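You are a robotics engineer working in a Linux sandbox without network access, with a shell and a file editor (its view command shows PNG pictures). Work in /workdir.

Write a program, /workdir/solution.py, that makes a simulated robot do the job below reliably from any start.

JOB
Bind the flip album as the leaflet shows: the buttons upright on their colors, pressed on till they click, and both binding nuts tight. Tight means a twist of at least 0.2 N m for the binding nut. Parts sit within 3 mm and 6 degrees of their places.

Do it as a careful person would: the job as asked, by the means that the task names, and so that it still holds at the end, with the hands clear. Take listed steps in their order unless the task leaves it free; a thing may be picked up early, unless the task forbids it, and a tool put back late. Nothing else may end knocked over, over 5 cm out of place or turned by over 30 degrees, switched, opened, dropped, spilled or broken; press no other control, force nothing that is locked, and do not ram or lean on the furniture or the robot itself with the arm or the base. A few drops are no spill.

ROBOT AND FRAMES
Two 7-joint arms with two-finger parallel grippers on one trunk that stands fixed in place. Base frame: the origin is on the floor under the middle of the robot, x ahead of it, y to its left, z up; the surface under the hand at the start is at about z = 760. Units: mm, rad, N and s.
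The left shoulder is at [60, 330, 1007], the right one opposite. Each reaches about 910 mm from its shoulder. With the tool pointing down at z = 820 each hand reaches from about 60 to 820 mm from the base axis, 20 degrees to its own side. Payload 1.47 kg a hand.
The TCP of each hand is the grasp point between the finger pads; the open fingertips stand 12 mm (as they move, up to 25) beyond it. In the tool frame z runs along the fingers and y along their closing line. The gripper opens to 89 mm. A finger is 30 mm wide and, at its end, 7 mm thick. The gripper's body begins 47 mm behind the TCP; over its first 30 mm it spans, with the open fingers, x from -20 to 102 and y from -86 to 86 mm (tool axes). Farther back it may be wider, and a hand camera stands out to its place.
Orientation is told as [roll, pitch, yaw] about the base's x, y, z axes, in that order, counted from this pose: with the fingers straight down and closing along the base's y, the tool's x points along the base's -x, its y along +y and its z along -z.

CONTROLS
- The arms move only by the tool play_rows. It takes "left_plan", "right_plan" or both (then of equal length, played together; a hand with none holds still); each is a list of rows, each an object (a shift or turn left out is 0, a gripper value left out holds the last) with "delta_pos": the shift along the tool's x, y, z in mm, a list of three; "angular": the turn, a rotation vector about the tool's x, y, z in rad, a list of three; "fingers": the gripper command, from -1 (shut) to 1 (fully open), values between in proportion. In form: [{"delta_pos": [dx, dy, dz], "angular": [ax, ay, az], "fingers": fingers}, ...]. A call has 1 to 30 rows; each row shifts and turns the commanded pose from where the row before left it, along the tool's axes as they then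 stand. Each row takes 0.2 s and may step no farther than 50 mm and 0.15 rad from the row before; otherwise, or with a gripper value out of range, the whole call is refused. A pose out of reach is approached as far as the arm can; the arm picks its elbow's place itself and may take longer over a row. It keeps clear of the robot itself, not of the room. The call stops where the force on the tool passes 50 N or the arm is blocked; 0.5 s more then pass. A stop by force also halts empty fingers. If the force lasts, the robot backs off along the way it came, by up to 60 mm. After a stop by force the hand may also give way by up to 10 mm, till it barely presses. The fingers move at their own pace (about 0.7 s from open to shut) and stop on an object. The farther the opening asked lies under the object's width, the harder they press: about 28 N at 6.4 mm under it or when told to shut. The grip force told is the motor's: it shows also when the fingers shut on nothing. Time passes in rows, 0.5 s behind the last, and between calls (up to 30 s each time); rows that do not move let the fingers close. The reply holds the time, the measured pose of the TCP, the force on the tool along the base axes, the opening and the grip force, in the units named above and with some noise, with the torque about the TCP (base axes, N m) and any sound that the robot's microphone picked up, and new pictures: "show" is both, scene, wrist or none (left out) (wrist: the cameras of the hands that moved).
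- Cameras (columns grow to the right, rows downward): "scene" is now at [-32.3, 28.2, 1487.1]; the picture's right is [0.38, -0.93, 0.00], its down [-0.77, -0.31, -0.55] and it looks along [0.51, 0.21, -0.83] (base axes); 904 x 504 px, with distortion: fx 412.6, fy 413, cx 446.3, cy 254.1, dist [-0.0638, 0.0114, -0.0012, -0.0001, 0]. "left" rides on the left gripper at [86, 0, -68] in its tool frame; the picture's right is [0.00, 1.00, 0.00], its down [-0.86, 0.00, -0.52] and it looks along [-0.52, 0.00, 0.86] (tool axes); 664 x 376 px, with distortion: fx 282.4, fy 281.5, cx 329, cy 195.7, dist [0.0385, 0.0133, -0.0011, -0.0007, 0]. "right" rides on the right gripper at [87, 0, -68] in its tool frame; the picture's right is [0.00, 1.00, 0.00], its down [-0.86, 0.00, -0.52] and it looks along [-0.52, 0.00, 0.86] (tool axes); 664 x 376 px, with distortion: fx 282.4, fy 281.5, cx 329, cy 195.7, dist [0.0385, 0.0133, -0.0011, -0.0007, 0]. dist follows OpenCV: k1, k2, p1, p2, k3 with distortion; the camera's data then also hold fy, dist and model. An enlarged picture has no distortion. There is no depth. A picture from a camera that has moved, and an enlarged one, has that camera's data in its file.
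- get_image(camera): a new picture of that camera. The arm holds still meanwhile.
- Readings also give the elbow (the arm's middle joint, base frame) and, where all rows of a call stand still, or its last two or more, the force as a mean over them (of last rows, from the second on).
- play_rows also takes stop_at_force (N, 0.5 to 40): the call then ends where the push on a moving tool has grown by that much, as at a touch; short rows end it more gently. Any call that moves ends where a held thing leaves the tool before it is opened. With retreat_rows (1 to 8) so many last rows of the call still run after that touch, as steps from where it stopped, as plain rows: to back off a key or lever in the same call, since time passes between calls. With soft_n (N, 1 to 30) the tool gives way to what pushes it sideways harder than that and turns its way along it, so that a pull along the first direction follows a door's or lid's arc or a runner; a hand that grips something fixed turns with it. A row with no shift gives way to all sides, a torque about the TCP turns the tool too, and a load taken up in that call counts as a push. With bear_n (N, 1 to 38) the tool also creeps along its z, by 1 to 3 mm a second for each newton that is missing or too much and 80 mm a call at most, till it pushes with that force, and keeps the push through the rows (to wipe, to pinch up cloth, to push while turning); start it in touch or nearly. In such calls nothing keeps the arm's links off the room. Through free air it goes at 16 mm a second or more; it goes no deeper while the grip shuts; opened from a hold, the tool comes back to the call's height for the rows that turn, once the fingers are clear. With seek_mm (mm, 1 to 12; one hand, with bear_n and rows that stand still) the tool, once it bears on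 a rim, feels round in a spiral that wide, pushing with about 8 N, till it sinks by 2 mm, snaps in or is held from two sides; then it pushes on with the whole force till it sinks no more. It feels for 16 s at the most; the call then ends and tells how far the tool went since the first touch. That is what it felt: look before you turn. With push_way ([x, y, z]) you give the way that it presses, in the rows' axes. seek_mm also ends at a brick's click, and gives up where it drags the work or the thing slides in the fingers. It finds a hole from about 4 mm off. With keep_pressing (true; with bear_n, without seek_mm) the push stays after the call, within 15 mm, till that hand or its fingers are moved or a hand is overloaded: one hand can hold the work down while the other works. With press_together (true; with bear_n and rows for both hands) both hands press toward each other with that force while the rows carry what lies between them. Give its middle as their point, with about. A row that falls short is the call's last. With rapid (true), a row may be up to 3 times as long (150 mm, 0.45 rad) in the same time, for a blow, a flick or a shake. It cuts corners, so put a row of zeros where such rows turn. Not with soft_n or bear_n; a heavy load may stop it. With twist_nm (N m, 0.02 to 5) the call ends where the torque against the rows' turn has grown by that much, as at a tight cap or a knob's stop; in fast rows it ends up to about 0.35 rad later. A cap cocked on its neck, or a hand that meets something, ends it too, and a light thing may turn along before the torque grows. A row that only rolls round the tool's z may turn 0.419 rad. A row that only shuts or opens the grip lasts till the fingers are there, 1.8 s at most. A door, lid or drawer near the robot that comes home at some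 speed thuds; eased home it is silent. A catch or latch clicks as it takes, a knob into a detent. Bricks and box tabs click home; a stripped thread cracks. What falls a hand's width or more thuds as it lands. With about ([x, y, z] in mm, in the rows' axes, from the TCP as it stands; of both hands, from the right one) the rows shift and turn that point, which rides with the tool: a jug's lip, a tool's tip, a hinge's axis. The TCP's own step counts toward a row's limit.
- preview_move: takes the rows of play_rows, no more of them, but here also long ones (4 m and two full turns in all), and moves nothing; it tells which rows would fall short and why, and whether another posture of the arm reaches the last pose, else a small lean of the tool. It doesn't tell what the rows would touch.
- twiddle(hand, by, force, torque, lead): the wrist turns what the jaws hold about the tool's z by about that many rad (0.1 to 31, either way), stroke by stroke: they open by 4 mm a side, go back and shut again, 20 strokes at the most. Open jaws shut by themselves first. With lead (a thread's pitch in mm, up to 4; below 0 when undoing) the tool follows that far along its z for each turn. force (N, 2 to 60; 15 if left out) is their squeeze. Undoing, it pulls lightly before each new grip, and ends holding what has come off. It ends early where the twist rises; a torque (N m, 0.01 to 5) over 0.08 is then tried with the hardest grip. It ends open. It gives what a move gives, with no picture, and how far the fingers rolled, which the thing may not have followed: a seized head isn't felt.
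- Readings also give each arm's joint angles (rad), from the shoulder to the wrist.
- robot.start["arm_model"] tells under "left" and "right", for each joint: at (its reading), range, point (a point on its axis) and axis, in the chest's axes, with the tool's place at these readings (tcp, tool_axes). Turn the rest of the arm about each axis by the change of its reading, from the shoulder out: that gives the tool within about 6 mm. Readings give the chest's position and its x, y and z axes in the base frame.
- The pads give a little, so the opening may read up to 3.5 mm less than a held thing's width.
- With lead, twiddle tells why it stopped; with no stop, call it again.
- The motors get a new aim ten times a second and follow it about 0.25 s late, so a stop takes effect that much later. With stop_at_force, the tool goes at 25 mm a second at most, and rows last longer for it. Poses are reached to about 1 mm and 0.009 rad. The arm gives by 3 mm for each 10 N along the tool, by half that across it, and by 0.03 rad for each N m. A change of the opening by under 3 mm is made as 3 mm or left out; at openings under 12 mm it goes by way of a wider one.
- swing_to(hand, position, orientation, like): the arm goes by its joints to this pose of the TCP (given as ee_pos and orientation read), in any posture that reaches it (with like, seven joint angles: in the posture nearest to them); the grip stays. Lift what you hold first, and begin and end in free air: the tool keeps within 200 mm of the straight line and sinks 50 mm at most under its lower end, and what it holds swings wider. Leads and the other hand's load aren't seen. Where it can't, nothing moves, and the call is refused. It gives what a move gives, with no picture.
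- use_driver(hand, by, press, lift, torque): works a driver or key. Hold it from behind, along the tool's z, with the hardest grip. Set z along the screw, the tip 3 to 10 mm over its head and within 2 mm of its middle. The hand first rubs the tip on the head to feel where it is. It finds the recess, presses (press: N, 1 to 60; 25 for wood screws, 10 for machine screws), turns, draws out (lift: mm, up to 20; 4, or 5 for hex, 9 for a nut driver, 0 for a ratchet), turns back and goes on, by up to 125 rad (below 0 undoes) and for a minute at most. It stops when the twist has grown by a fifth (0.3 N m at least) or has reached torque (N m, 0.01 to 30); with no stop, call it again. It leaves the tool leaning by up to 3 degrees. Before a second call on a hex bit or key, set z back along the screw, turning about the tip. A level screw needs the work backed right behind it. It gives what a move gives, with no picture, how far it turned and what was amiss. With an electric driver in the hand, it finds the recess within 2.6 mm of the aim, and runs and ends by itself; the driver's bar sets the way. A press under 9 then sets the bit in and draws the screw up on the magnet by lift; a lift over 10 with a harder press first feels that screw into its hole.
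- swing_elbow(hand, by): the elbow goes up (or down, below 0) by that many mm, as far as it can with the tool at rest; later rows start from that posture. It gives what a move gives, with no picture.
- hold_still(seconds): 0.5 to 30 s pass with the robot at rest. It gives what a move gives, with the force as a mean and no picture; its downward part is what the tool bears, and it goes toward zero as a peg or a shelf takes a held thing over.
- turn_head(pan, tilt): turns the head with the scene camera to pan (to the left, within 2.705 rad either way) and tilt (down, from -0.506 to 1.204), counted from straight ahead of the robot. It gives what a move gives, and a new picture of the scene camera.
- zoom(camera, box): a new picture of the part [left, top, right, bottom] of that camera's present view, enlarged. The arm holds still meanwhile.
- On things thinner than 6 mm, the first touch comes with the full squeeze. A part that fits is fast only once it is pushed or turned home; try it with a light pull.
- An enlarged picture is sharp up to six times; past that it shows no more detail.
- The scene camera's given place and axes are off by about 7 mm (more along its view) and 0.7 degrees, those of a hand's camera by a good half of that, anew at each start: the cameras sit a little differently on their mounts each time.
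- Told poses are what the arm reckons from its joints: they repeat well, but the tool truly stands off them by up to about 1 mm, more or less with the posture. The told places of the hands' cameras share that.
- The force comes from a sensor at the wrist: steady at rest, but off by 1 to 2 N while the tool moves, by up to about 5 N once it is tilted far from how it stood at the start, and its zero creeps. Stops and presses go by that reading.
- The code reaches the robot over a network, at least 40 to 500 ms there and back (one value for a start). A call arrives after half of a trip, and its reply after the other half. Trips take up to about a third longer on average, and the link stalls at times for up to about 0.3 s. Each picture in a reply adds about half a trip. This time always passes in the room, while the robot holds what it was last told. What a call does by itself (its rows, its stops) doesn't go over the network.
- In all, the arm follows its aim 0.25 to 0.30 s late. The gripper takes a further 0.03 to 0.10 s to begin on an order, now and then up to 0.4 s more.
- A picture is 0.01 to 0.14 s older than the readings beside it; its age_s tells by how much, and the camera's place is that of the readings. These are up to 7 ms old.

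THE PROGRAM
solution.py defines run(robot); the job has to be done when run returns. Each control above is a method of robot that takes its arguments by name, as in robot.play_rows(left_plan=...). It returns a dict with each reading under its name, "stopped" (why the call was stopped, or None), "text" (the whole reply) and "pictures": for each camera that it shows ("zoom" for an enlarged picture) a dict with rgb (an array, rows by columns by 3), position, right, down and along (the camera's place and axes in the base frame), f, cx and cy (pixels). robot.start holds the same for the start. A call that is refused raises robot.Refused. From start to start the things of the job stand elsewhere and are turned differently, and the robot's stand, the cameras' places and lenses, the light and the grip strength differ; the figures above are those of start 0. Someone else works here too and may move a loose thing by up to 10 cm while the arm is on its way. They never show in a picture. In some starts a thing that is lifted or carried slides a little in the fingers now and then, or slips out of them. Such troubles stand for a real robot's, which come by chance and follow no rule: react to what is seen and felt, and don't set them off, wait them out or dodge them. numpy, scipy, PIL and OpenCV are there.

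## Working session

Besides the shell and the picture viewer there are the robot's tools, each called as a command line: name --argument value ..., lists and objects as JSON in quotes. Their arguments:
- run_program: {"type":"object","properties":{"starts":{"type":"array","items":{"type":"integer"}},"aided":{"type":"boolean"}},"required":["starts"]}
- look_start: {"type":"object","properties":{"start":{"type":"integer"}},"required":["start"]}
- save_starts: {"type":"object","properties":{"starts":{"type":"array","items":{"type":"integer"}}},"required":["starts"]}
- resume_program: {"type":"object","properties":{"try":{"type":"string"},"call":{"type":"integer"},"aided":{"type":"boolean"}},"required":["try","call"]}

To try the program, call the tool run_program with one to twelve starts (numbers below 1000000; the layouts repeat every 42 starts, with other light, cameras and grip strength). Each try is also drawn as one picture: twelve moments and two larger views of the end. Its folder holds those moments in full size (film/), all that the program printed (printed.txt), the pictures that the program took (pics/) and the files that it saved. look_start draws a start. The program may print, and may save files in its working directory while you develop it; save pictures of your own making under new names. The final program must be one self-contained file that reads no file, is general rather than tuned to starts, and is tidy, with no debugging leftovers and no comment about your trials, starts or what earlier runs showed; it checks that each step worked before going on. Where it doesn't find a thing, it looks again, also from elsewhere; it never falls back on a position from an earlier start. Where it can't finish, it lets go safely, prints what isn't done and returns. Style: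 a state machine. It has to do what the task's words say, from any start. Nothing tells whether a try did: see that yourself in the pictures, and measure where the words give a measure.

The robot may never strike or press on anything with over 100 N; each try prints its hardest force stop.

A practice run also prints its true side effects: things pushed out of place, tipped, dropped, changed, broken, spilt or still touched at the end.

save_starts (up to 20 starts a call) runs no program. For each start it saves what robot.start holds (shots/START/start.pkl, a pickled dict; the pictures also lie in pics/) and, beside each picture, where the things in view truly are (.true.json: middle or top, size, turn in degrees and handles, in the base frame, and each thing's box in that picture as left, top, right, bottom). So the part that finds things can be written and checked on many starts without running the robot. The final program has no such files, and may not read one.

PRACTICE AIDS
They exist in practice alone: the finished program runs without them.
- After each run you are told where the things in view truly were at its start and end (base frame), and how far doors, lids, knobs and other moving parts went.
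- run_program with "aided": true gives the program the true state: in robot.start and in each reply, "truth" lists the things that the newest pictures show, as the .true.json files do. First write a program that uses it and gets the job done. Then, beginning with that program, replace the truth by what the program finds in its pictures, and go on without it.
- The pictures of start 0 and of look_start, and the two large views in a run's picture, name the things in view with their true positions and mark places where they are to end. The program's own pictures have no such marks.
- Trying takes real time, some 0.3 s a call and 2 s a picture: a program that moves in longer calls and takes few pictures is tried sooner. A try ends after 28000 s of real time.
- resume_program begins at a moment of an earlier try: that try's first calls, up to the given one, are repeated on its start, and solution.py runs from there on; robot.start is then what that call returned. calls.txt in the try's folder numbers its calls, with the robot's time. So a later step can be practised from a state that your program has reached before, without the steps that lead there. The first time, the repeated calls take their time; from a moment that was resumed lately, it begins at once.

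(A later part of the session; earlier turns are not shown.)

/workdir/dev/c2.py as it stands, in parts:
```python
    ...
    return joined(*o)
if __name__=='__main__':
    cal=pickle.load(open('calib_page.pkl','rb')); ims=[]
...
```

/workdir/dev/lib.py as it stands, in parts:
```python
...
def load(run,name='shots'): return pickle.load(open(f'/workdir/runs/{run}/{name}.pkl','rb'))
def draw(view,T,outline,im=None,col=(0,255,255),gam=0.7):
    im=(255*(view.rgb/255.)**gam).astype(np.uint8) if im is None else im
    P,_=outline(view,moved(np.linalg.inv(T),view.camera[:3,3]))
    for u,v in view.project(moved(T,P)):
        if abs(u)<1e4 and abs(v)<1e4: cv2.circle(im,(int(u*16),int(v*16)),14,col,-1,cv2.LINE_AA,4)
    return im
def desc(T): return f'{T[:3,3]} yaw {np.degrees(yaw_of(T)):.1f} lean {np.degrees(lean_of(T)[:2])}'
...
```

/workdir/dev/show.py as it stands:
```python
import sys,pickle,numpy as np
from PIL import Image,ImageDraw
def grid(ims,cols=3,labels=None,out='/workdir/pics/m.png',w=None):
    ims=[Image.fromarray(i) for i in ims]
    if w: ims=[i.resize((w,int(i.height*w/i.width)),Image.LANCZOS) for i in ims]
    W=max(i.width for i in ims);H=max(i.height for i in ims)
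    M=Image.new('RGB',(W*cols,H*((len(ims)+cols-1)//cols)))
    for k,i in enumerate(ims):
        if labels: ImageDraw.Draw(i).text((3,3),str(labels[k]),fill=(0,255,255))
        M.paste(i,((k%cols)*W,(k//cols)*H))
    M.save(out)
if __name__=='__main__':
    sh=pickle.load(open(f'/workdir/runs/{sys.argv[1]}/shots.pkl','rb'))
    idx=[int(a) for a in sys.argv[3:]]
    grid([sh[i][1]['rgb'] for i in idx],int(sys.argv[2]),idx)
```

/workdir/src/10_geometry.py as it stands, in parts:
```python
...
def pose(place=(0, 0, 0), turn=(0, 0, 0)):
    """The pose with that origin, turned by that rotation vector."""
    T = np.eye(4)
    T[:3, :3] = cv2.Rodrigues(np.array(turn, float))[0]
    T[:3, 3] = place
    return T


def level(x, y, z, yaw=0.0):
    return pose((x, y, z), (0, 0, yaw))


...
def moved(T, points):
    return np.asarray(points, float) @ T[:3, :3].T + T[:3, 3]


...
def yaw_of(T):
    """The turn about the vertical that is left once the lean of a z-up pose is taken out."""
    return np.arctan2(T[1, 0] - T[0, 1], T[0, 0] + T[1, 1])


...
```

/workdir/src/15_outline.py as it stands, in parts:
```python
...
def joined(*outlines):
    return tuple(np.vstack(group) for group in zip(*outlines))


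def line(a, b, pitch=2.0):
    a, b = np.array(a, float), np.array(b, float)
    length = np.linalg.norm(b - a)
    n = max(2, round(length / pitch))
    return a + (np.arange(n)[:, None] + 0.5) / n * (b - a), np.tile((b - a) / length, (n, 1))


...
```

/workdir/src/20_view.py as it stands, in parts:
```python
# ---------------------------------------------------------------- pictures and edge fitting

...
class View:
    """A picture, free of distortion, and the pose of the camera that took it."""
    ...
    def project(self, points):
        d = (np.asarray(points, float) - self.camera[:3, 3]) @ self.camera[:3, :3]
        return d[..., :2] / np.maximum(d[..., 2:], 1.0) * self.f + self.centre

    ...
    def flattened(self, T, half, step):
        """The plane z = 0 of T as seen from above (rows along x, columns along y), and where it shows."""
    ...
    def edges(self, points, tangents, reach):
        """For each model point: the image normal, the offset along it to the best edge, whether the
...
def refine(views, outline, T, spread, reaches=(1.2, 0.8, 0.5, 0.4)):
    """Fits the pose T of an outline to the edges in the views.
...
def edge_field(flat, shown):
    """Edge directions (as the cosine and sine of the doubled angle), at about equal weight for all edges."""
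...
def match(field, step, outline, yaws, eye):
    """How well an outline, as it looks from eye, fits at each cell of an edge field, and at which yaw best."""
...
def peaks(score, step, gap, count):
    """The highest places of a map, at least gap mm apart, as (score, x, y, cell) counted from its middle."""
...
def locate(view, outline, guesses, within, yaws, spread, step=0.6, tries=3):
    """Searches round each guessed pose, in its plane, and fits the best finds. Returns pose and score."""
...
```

View /workdir/pics/m.png

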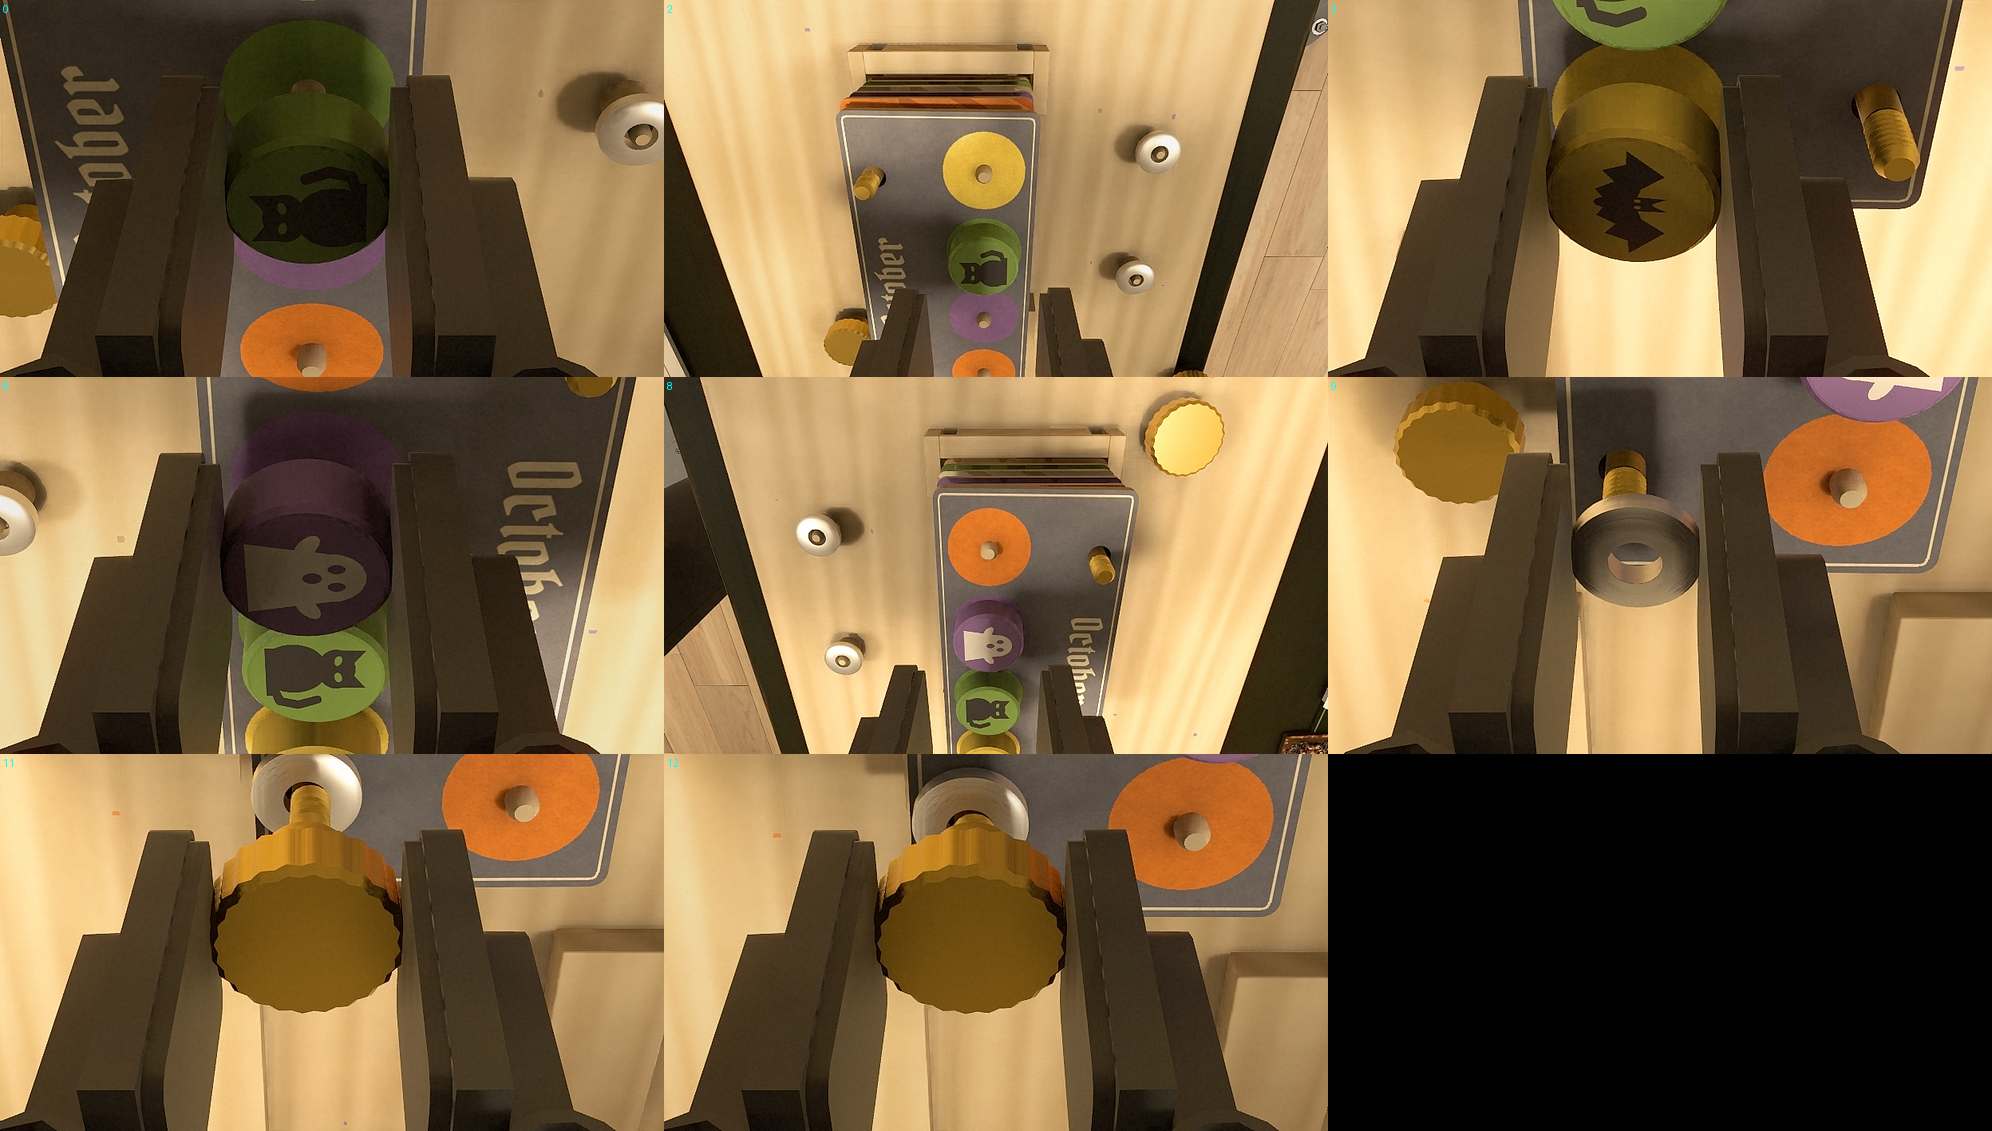

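```bash
cd /workdir && cat > dev/s1.py <<'E'
from lib import *
def board_outline(eye):
    o=[]
    for s in(-1,1):
        z=-6*(s*eye[0]>115); o.append(line((s*115,-395,z),(s*115,395,z),6))
        z=-6*(s*eye[1]>400); o.append(line((-110,s*400,z),(110,s*400,z),3))
    return joined(*o)
def find_board(view):
    around=level(500,100,766); eye=moved(np.linalg.inv(around),view.camera[:3,3])
    field=edge_field(*view.flattened(around,(400,900),5))
    score,yaw=match(field,5,board_outline,np.radians(np.arange(-20,21,1)),eye)
    ps=peaks(score,5,15,3); out=[]
    for v,x,y,c in ps:
        T,q=refine([view],lambda _,e:board_outline(e),around@level(x,y,0,yaw[c]),(10,10,10,.012,.012,.02),(10,7,5,3)); out.append((q,v,T))
    return out
if __name__=='__main__':
  for s in range(20):
    st=pickle.load(open(f'/workdir/shots/{s}/start.pkl','rb')); t=time.time()
    o=find_board(View(st['pictures']['scene'])); print(s,round(time.time()-t,1),*[f'{q:.2f} {v:.2f} {T[:3,3]}' for q,v,T in o])
  for s in range(10):
    sh=load(f'005_start{s}'); o=find_board(View(sh[0][1])); q,v,T=max(o,key=lambda a:a[0]); vs=[View(x[1]) for x in sh[1:]]
    T2,q2=refine(vs,lambda _,e:board_outline(e),T,(10,10,10,.012,.012,.02),(4,3,2,1))
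    print(s,*[f'{q:.2f} {v:.2f}' for q,v,T in o],desc(T),'|',round(q2,2),desc(T2))
    D=level(*T2[:2,3],766,yaw_of(T2))@np.linalg.inv(T2); B=D@T2
    for v in vs: v.camera=D@v.camera
    pickle.dump((vs,B),open(f'/tmp/head{s}.pkl','wb'))
E
cd dev && python s1.py
```

```text
0 0.3 0.97 0.87 [479.54 199.39 762.58] 0.93 0.82 [475.65 175.75 768.71] 0.78 0.68 [478.27 164.81 764.88]
1 0.3 0.95 0.87 [487.72 190.26 760.36] 0.93 0.83 [483.61 165.92 766.45] 0.57 0.66 [469.54 197.97 768.26]
2 0.3 0.99 0.87 [460.95  71.71 778.08] 0.96 0.77 [474.19  86.48 757.47] 0.92 0.74 [471.6   63.42 761.3 ]
3 0.3 1.00 0.92 [416.52 234.93 761.91] 0.53 0.74 [397.84 242.16 771.88] 0.58 0.62 [442.59 224.02 751.58]
4 0.3 0.97 0.88 [497.02 252.51 765.09] 0.93 0.78 [492.39 227.09 771.77] 0.75 0.62 [492.19 213.07 771.99]
5 0.3 0.95 0.84 [642.38  98.55 766.69] 0.89 0.70 [638.08  75.07 771.83] 0.77 0.63 [634.95 215.63 774.09]
6 0.3 0.96 0.90 [521.18 179.5  772.19] 0.96 0.76 [536.5  198.47 750.63] 0.55 0.63 [505.92 187.66 780.05]
7 0.3 0.96 0.83 [570.25 -14.33 774.01] 0.95 0.73 [586.06  -3.41 753.64] 0.74 0.56 [574.49 118.99 767.51]
8 0.3 0.98 0.88 [490.74 241.85 766.3 ] 0.94 0.79 [485.77 217.13 773.21] 0.80 0.63 [486.62 358.48 775.14]
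9 0.3 0.98 0.88 [436.74 188.01 758.84] 1.00 0.87 [424.33 169.34 779.73] 0.94 0.72 [432.96 164.22 765.06]
10 0.3 1.00 0.91 [515.35  36.23 775.42] 0.96 0.81 [529.47  48.6  755.42] 0.78 0.72 [520.21  20.34 768.73]
11 0.3 1.00 0.85 [416.34 177.85 752.71] 0.69 0.71 [400.62 176.84 758.43] 0.76 0.65 [404.07 159.74 774.07]
12 0.3 0.99 0.90 [565.69 176.43 777.46] 0.98 0.82 [583.09 195.08 755.41] 0.92 0.68 [577.99 170.95 761.62]
13 0.3 0.88 0.74 [624.04 128.54 779.29] 0.88 0.72 [642.37 147.05 756.95] 0.64 0.56 [609.69 135.89 784.54]
14 0.3 0.95 0.86 [571.81 123.17 768.16] 0.75 0.63 [572.52 104.8  767.14] 0.94 0.63 [588.77 139.29 746.46]
15 0.3 0.97 0.88 [575.54 169.86 774.77] 0.96 0.79 [593.24 188.27 752.47] 0.91 0.66 [587.22 164.86 759.84]
16 0.3 0.98 0.87 [518.37  81.3  779.23] 0.96 0.82 [533.28  96.61 758.59] 0.92 0.74 [530.2   73.6  762.75]
17 0.3 0.92 0.85 [615.84  72.54 771.76] 0.91 0.66 [634.04  87.62 749.66] 0.72 0.59 [618.9   54.12 768.48]
18 0.3 0.98 0.86 [523.43 132.44 781.73] 0.97 0.83 [539.21 150.08 760.07] 0.93 0.71 [535.58 125.38 764.94]
19 0.3 1.00 0.94 [514.76 160.14 769.65] 0.99 0.77 [530.23 178.72 747.81] 0.61 0.66 [497.28 167.56 776.49]
0 0.97 0.87 0.94 0.83 0.92 0.68 [479.43 198.89 761.91] yaw 0.4 lean [-0.23 -1.31] | 0.7 [480.48 195.63 759.36] yaw 0.9 lean [ 0.41 -1.34]
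1 0.95 0.88 0.94 0.83 0.77 0.68 [487.58 190.08 760.44] yaw -0.5 lean [-0.55 -1.73] | 0.81 [487.22 188.86 759.38] yaw -0.5 lean [-0.58 -1.66]
2 0.99 0.87 0.96 0.77 0.93 0.74 [461.07  71.94 778.12] yaw -0.0 lean [0.33 1.39] | 0.73 [462.14  68.44 775.16] yaw 0.7 lean [1.18 1.63]
3 1.00 0.93 0.57 0.70 0.81 0.64 [416.74 234.85 762.77] yaw 0.6 lean [-0.06  1.94] | 0.75 [419.06 231.98 757.84] yaw 1.3 lean [0.73 1.99]
4 0.96 0.88 0.94 0.78 0.83 0.63 [496.71 253.43 765.11] yaw -0.0 lean [ 0.28 -2.21] | 0.81 [496.48 251.86 763.63] yaw -0.0 lean [ 0.29 -2.11]
5 0.97 0.86 0.93 0.77 0.76 0.63 [641.71  98.69 767.39] yaw 0.4 lean [-0.05 -0.71] | 0.89 [642.08  96.21 766.94] yaw 0.5 lean [0.08 0.18]
6 0.98 0.94 0.98 0.80 0.79 0.68 [536.58 198.3  750.4 ] yaw 0.2 lean [-0.16 -0.37] | 0.96 [537.46 196.7  749.3 ] yaw 0.1 lean [-0.16  0.39]
7 0.99 0.91 0.98 0.80 0.77 0.65 [570.62 -15.08 774.09] yaw -0.1 lean [-0.43  1.24] | 0.85 [569.91 -16.87 772.19] yaw 0.1 lean [-0.19  1.32]
8 0.96 0.87 0.95 0.79 0.78 0.62 [490.04 241.94 766.05] yaw -0.8 lean [ 0.03 -1.43] | 0.83 [489.66 240.65 764.77] yaw -0.9 lean [ 0.05 -1.56]
9 1.00 0.88 0.98 0.86 0.93 0.70 [424.12 170.14 780.53] yaw -0.3 lean [-0.12  1.31] | 0.83 [423.97 169.72 778.73] yaw -0.5 lean [-0.32  1.46]
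```

```bash
cd /workdir/dev && cat > s2.py <<'E'
from s1 import *
for s in range(10):
    vs,B=pickle.load(open(f'/tmp/head{s}.pkl','rb'))
    out=[]
    for nm,pts in (('front',[(-115,y) for y in(-350,-200,0,200,350)]),('back',[(115,y) for y in(-350,-200,0,200,350)]),('right',[(x,-400) for x in(-80,80)]),('left',[(x,400) for x in(-80,80)])):
        r=[]
        for x,y in pts:
            z=-6*(nm=='front')
            P,T=line((x,y-30,z),(x,y+30,z)) if abs(x)==115 else line((x-30,y,z),(x+30,y,z))
            a=[]
            for v in vs:
                n,o,sh,c=v.edges(moved(B,P),T@B[:3,:3].T,8); a+=list(o[c>0.5])
            r.append(np.median(a) if a else np.nan)
        out.append(f'{nm} {np.round(r,1)}')
    print(s,*out)
vs,B=pickle.load(open('/tmp/head0.pkl','rb'))
grid([draw(v,B,lambda _,e:board_outline(e)) for v in vs[:2]],2)
E
python s2.py
```

```text
0 front [-0.  -0.9  1.7  0.5 -0.5] back [ 0.1  0.  -0.  -0.  -0.1] right [ 0.5 -0.7] left [ 2.2 -2.9]
1 front [ 0.   0.  -0.   0.1  0.1] back [-0.  -0.  -0.  -0.1 -0. ] right [-1.2  1. ] left [ 1.5 -2.1]
2 front [ 1.2 -0.3  1.5 -0.1 -1.6] back [-0.1 -0.   0.1  0.   0.1] right [ 2.5 -5.5] left [-0.2  0.2]
3 front [ 1.1 -0.1  1.5 -0.2 -1.5] back [-0.1 -0.   0.1  0.1  0.1] right [ 2.1 -4.1] left [-0.5  0.7]
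4 front [-0.   0.1  0.   0.1  0.1] back [ 0.   0.1  0.  -0.1 -0. ] right [-0.6  1.2] left [ 1.6 -2.5]
5 front [ 0.1  0.  -0.  -0.  -0.2] back [-0.1 -0.   0.1  0.1  0. ] right [ 2.8 -0.3] left [-0.2  0.2]
6 front [-0.1 -0.   0.  -0.   0. ] back [-0.  -0.   0.  -0.  -0.1] right [-0.2  0.1] left [ 0.2 -0.2]
7 front [ 0. -0. -0. -0. -0.] back [0. 0. 0. 0. 0.] right [ 1.3 -1.8] left [-1.3  1.7]
8 front [ 0.  -0.   0.   0.1  0. ] back [-0.  -0.   0.  -0.  -0.1] right [-0.8  0.7] left [ 1.4 -2.5]
9 front [-0.1 -0.  -0.   0.   0. ] back [-0.   0.1  0.1  0.   0. ] right [ 1.2 -1.4] left [-1.3  3. ]
```

View /workdir/pics/m.png

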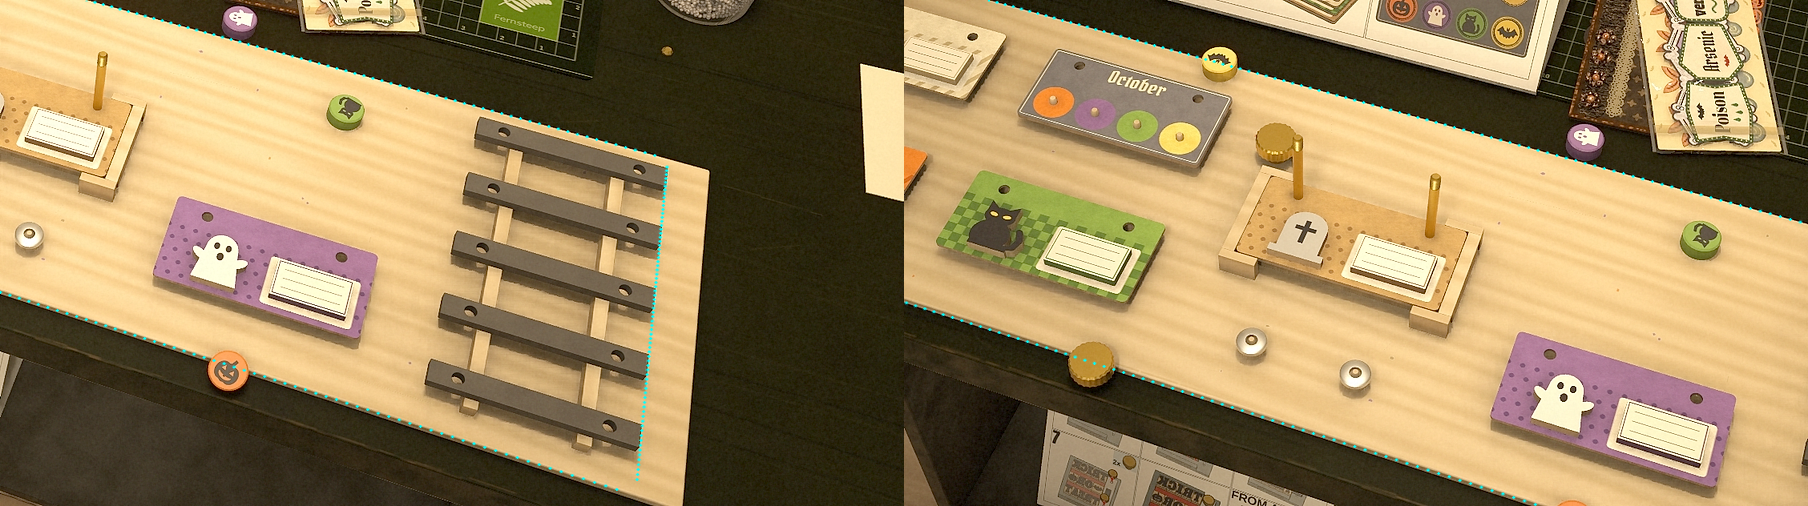

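```bash
cd /workdir/dev && cat > s2.py <<'E'
from s1 import *
LAB=box(-9,-28,6,10.8,20.8,1)
PAGE=joined(box(0,0,0,29,60),arc(20,40,0,3.42),arc(20,-40,0,3.42),LAB)
for s in range(10):
    sh=load(f'005_start{s}'); tr=load(f'005_start{s}','truth'); vs=[View(x[1]) for x in sh[1:]]
    c=[t for t in tr if t['name']=='purple album page'][0]['centre']; B=level(c[0]+52,c[1]+165,766)
    A=[];Q=[]
    pl=[(-52,-165),(-52,165),(-52,320),(52,320)]
    for x,y in pl:
        v=min(vs,key=lambda v:np.abs(v.project(moved(B,[x,y,0]))/v.size-.5).max())
        T,q=locate(v,lambda e:PAGE,[B@level(x,y,10.8+dz) for dz in (-10,0,10)],30,np.radians([-1,0,1]),(3,3,8,.02,.02,.02)); A.append(T[:3,3]); Q.append(q)
    ALL=joined(*[(PAGE[0]+[x,y,10.8],PAGE[1]) for x,y in pl])
    from scipy.optimize import least_squares
    v=vs[0]; f=lambda x:((v.project(moved(B@pose(x[:3],x[3:]),[(a,b,10.8) for a,b in pl]))-v.project(np.array(A))).ravel().tolist()+list(x[3:]*30))
    x=least_squares(f,np.zeros(6)).x
    T,q=refine(vs,lambda _,e:ALL,B@pose(x[:3],x[3:]),(10,10,10,.02,.02,.02),(2,1.5,1,1))
    out=[]
    for nm,pts in (('front',[(-115,y) for y in(-350,0,350)]),('back',[(115,y) for y in(-350,0,350)]),('right',[(x,-405) for x in(-80,80)]),('left',[(x,405) for x in(-80,80)])):
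        r=[]
        for x,y in pts:
            z=-6*(nm=='front')
            v=min(vs,key=lambda v:np.abs(v.project(moved(T,[x,y,0]))/v.size-.5).max())
            im=v.flattened(T@level(x,y,z),(12,25) if abs(x)==115 else (10,12),0.1)[0].astype(float).sum(2)
            p=np.median(im,1) if abs(x)==115 else np.median(im,0); g=np.abs(ndimage.gaussian_filter1d(np.sqrt(p),4,order=1))
            r.append((x if abs(x)==115 else y)+(g.argmax()-len(g)//2)*.1)
        out.append(f'{nm} {np.round(r,1)}')
    print(s,round(q,2),*out,desc(np.linalg.inv(B)@T))
E
python s2.py
```

```text
0 0.8 front [-114.4 -114.4 -114.5] back [114.  114.1 114.1] right [-404.1 -404. ] left [404.5 404.5] [-5.6   2.28  9.49] yaw 0.3 lean [-0.35 -0.41]
1 0.81 front [-114.6 -114.6 -114.7] back [114.2 114.2 114.2] right [-404.8 -404.7] left [405.2 405. ] [ 3.47 -6.44  6.63] yaw -0.6 lean [-0.58 -0.57]
2 0.85 front [-114.1 -114.2 -114.5] back [113.5 113.6 114. ] right [-404.1 -403.3] left [405.2 405.1] [-9.97 -7.22  3.51] yaw -0.3 lean [-0.09 -0.24]
3 0.82 front [-114.6 -114.5 -114.5] back [114. 114. 114.] right [-405.2 -405.1] left [405.3 404.5] [ -3.71   7.29 -13.23] yaw 0.5 lean [-0.27  0.27]
4 0.76 front [-114.4 -114.4 -114.5] back [114.  114.  114.2] right [-405.3 -405. ] left [405.8 405. ] [12.6   5.24 10.66] yaw -0.0 lean [ 0.27 -1.16]
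5 0.78 front [-113.9 -114.  -114.2] back [113.4 113.7 113.8] right [-404.2 -403.5] left [404.9 404.8] [ 4.05  3.91 13.77] yaw 0.3 lean [-0.13 -0.31]
6 0.81 front [-111.3 -114.1 -114.2] back [113.6 113.7 114. ] right [-404.  -403.5] left [405.2 404.9] [ 0.12  1.05 -1.89] yaw 0.0 lean [-0.28  0.25]
7 0.8 front [-114.5 -114.4 -114.4] back [114.1 114.1 114.1] right [-404.4 -404.5] left [404.4 404.3] [ 0.64  2.85 -1.22] yaw 0.1 lean [-0.15  0.05]
8 0.8 front [-114.5 -114.5 -114.4] back [113.9 113.9 114. ] right [-405.2 -405.1] left [405.4 404.6] [ 5.81 -5.71 11.79] yaw -0.8 lean [ 0.1  -0.63]
9 0.82 front [-114.5 -114.5 -114.5] back [114.  114.  114.1] right [-404.3 -404.2] left [404.9 404.7] [ 3.18 -8.69  5.62] yaw -0.5 lean [-0.36 -0.09]
```

```bash
cd /workdir/dev && sed -i 's/eye\[0\]>115/eye[0]>114.4/; s/s\*115/s*114.4/g; s/eye\[1\]>400/eye[1]>405/; s/s\*400/s*405/g' s1.py && python s1.py | tail -10 | cut -d'|' -f2 && cat > s3.py <<'E'
from s1 import *
def chroma(rgb,wood):
    t=(np.asarray(rgb,np.float32)+4)/(wood+4); return t/t.sum(-1,keepdims=True)*3, t.mean(-1)
ims=[]; acc={}
for s in range(10):
    vs,B=pickle.load(open(f'/tmp/head{s}.pkl','rb')); tr=load(f'005_start{s}','truth')
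    c=[t for t in tr if t['name']=='purple album page'][0]['centre']; o=np.array([c[0]+52,c[1]+165,766])
    M=np.zeros((301,881,3),np.float32); L=np.zeros((301,881),np.float32); R=np.zeros((301,881,3),np.uint8)
    for v in (vs[0],vs[2],vs[1]):
        fl,sh=v.flattened(B@level(0,0,10),(150,440),1.0); wood=np.median(fl[40:260,40:840][sh[40:260,40:840]],0)
        ch,l=chroma(fl,wood); M[sh]=ch[sh]; L[sh]=l[sh]; R[sh]=fl[sh]
    def at(x,y,r=3): i,j=int(x+150),int(y+440); return np.r_[np.median(M[i-r:i+r+1,j-r:j+r+1].reshape(-1,3),0),np.median(L[i-r:i+r+1,j-r:j+r+1])]
    for t in tr:
        p=np.array(t['centre'])-o
        if 'page' in t['name']: acc.setdefault(t['name'],[]).append(at(p[0]+20,p[1]))
        if 'cover' in t['name']: acc.setdefault(t['name'],[]).append(at(p[0]+6,p[1]))
        if 'button' in t['name']: acc.setdefault(t['name'],[]).append(at(p[0]-9,p[1],2))
    acc.setdefault('back',[]).append(at(22,0)); acc.setdefault('table',[]).append(at(130,330)); acc.setdefault('wood',[]).append(wood)
    if s<8: ims.append((np.clip((M-1)*0.5+0.5,0,1)*255*(L[...,None]>0.2)).astype(np.uint8)[::-1,::-1].copy())
for k,a in acc.items(): a=np.array(a); print(k,np.median(a,0),a.min(0),a.max(0))
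grid(ims,2)
E
python s3.py
```

```text
 0.97 [470.33 182.59 773.86] yaw 0.3 lean [-0.28 -0.41]
 0.98 [478.5  173.75 772.33] yaw -0.5 lean [-0.57 -0.54]
 0.74 [466.84  70.49 767.59] yaw 0.3 lean [0.71 0.31]
 0.8 [422.8  235.62 751.15] yaw 0.9 lean [0.22 0.76]
 0.99 [487.25 235.24 776.96] yaw -0.0 lean [ 0.28 -0.92]
 0.96 [630.22  83.88 778.32] yaw 0.5 lean [ 0.03 -0.05]
 0.92 [528.17 181.52 762.15] yaw 0.1 lean [-0.13  1.31]
 0.97 [576.51 -17.04 763.5 ] yaw 0.1 lean [-0.19  0.1 ]
 0.99 [480.51 224.29 777.94] yaw -0.9 lean [ 0.06 -0.41]
 0.99 [428.62 171.68 770.59] yaw -0.5 lean [-0.33 -0.04]
green album page [0.91 1.37 0.72 0.62] [0.9  1.36 0.7  0.61] [0.94 1.38 0.74 0.66]
cream album page [0.9  0.99 1.11 1.26] [0.87 0.98 1.07 1.05] [0.93 1.   1.14 1.33]
purple album page [0.85 0.68 1.46 0.82] [0.84 0.67 1.43 0.77] [0.88 0.69 1.49 0.85]
orange album page [1.63 0.97 0.41 0.69] [1.61 0.96 0.36 0.67] [1.66 0.98 0.42 0.71]
album front cover [0.83 0.91 1.26 0.64] [0.81 0.91 1.22 0.63] [0.86 0.92 1.28 0.65]
pumpkin button [1.27 0.94 0.78 0.71] [1.11 0.93 0.44 0.43] [1.63 0.95 0.96 0.84]
ghost button [0.84 0.84 1.33 1.14] [0.74 0.7  1.24 0.65] [0.92 0.94 1.44 1.59]
cat button [0.9 1.3 0.8 0.7] [0.89 1.   0.7  0.38] [0.94 1.35 1.03 0.77]
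bat button [1.1  1.17 0.74 1.05] [0.88 1.08 0.51 0.31] [1.29 1.21 1.03 1.22]
back [1.16 1.04 0.8  0.87] [1.16 1.03 0.79 0.84] [1.17 1.05 0.81 0.88]
table [0.96 1.08 0.96 0.07] [0.89 1.03 0.79 0.06] [1.08 1.12 1.05 0.08]
wood [207. 160.  98.] [176. 136.  81.] [230. 177. 108.]
```

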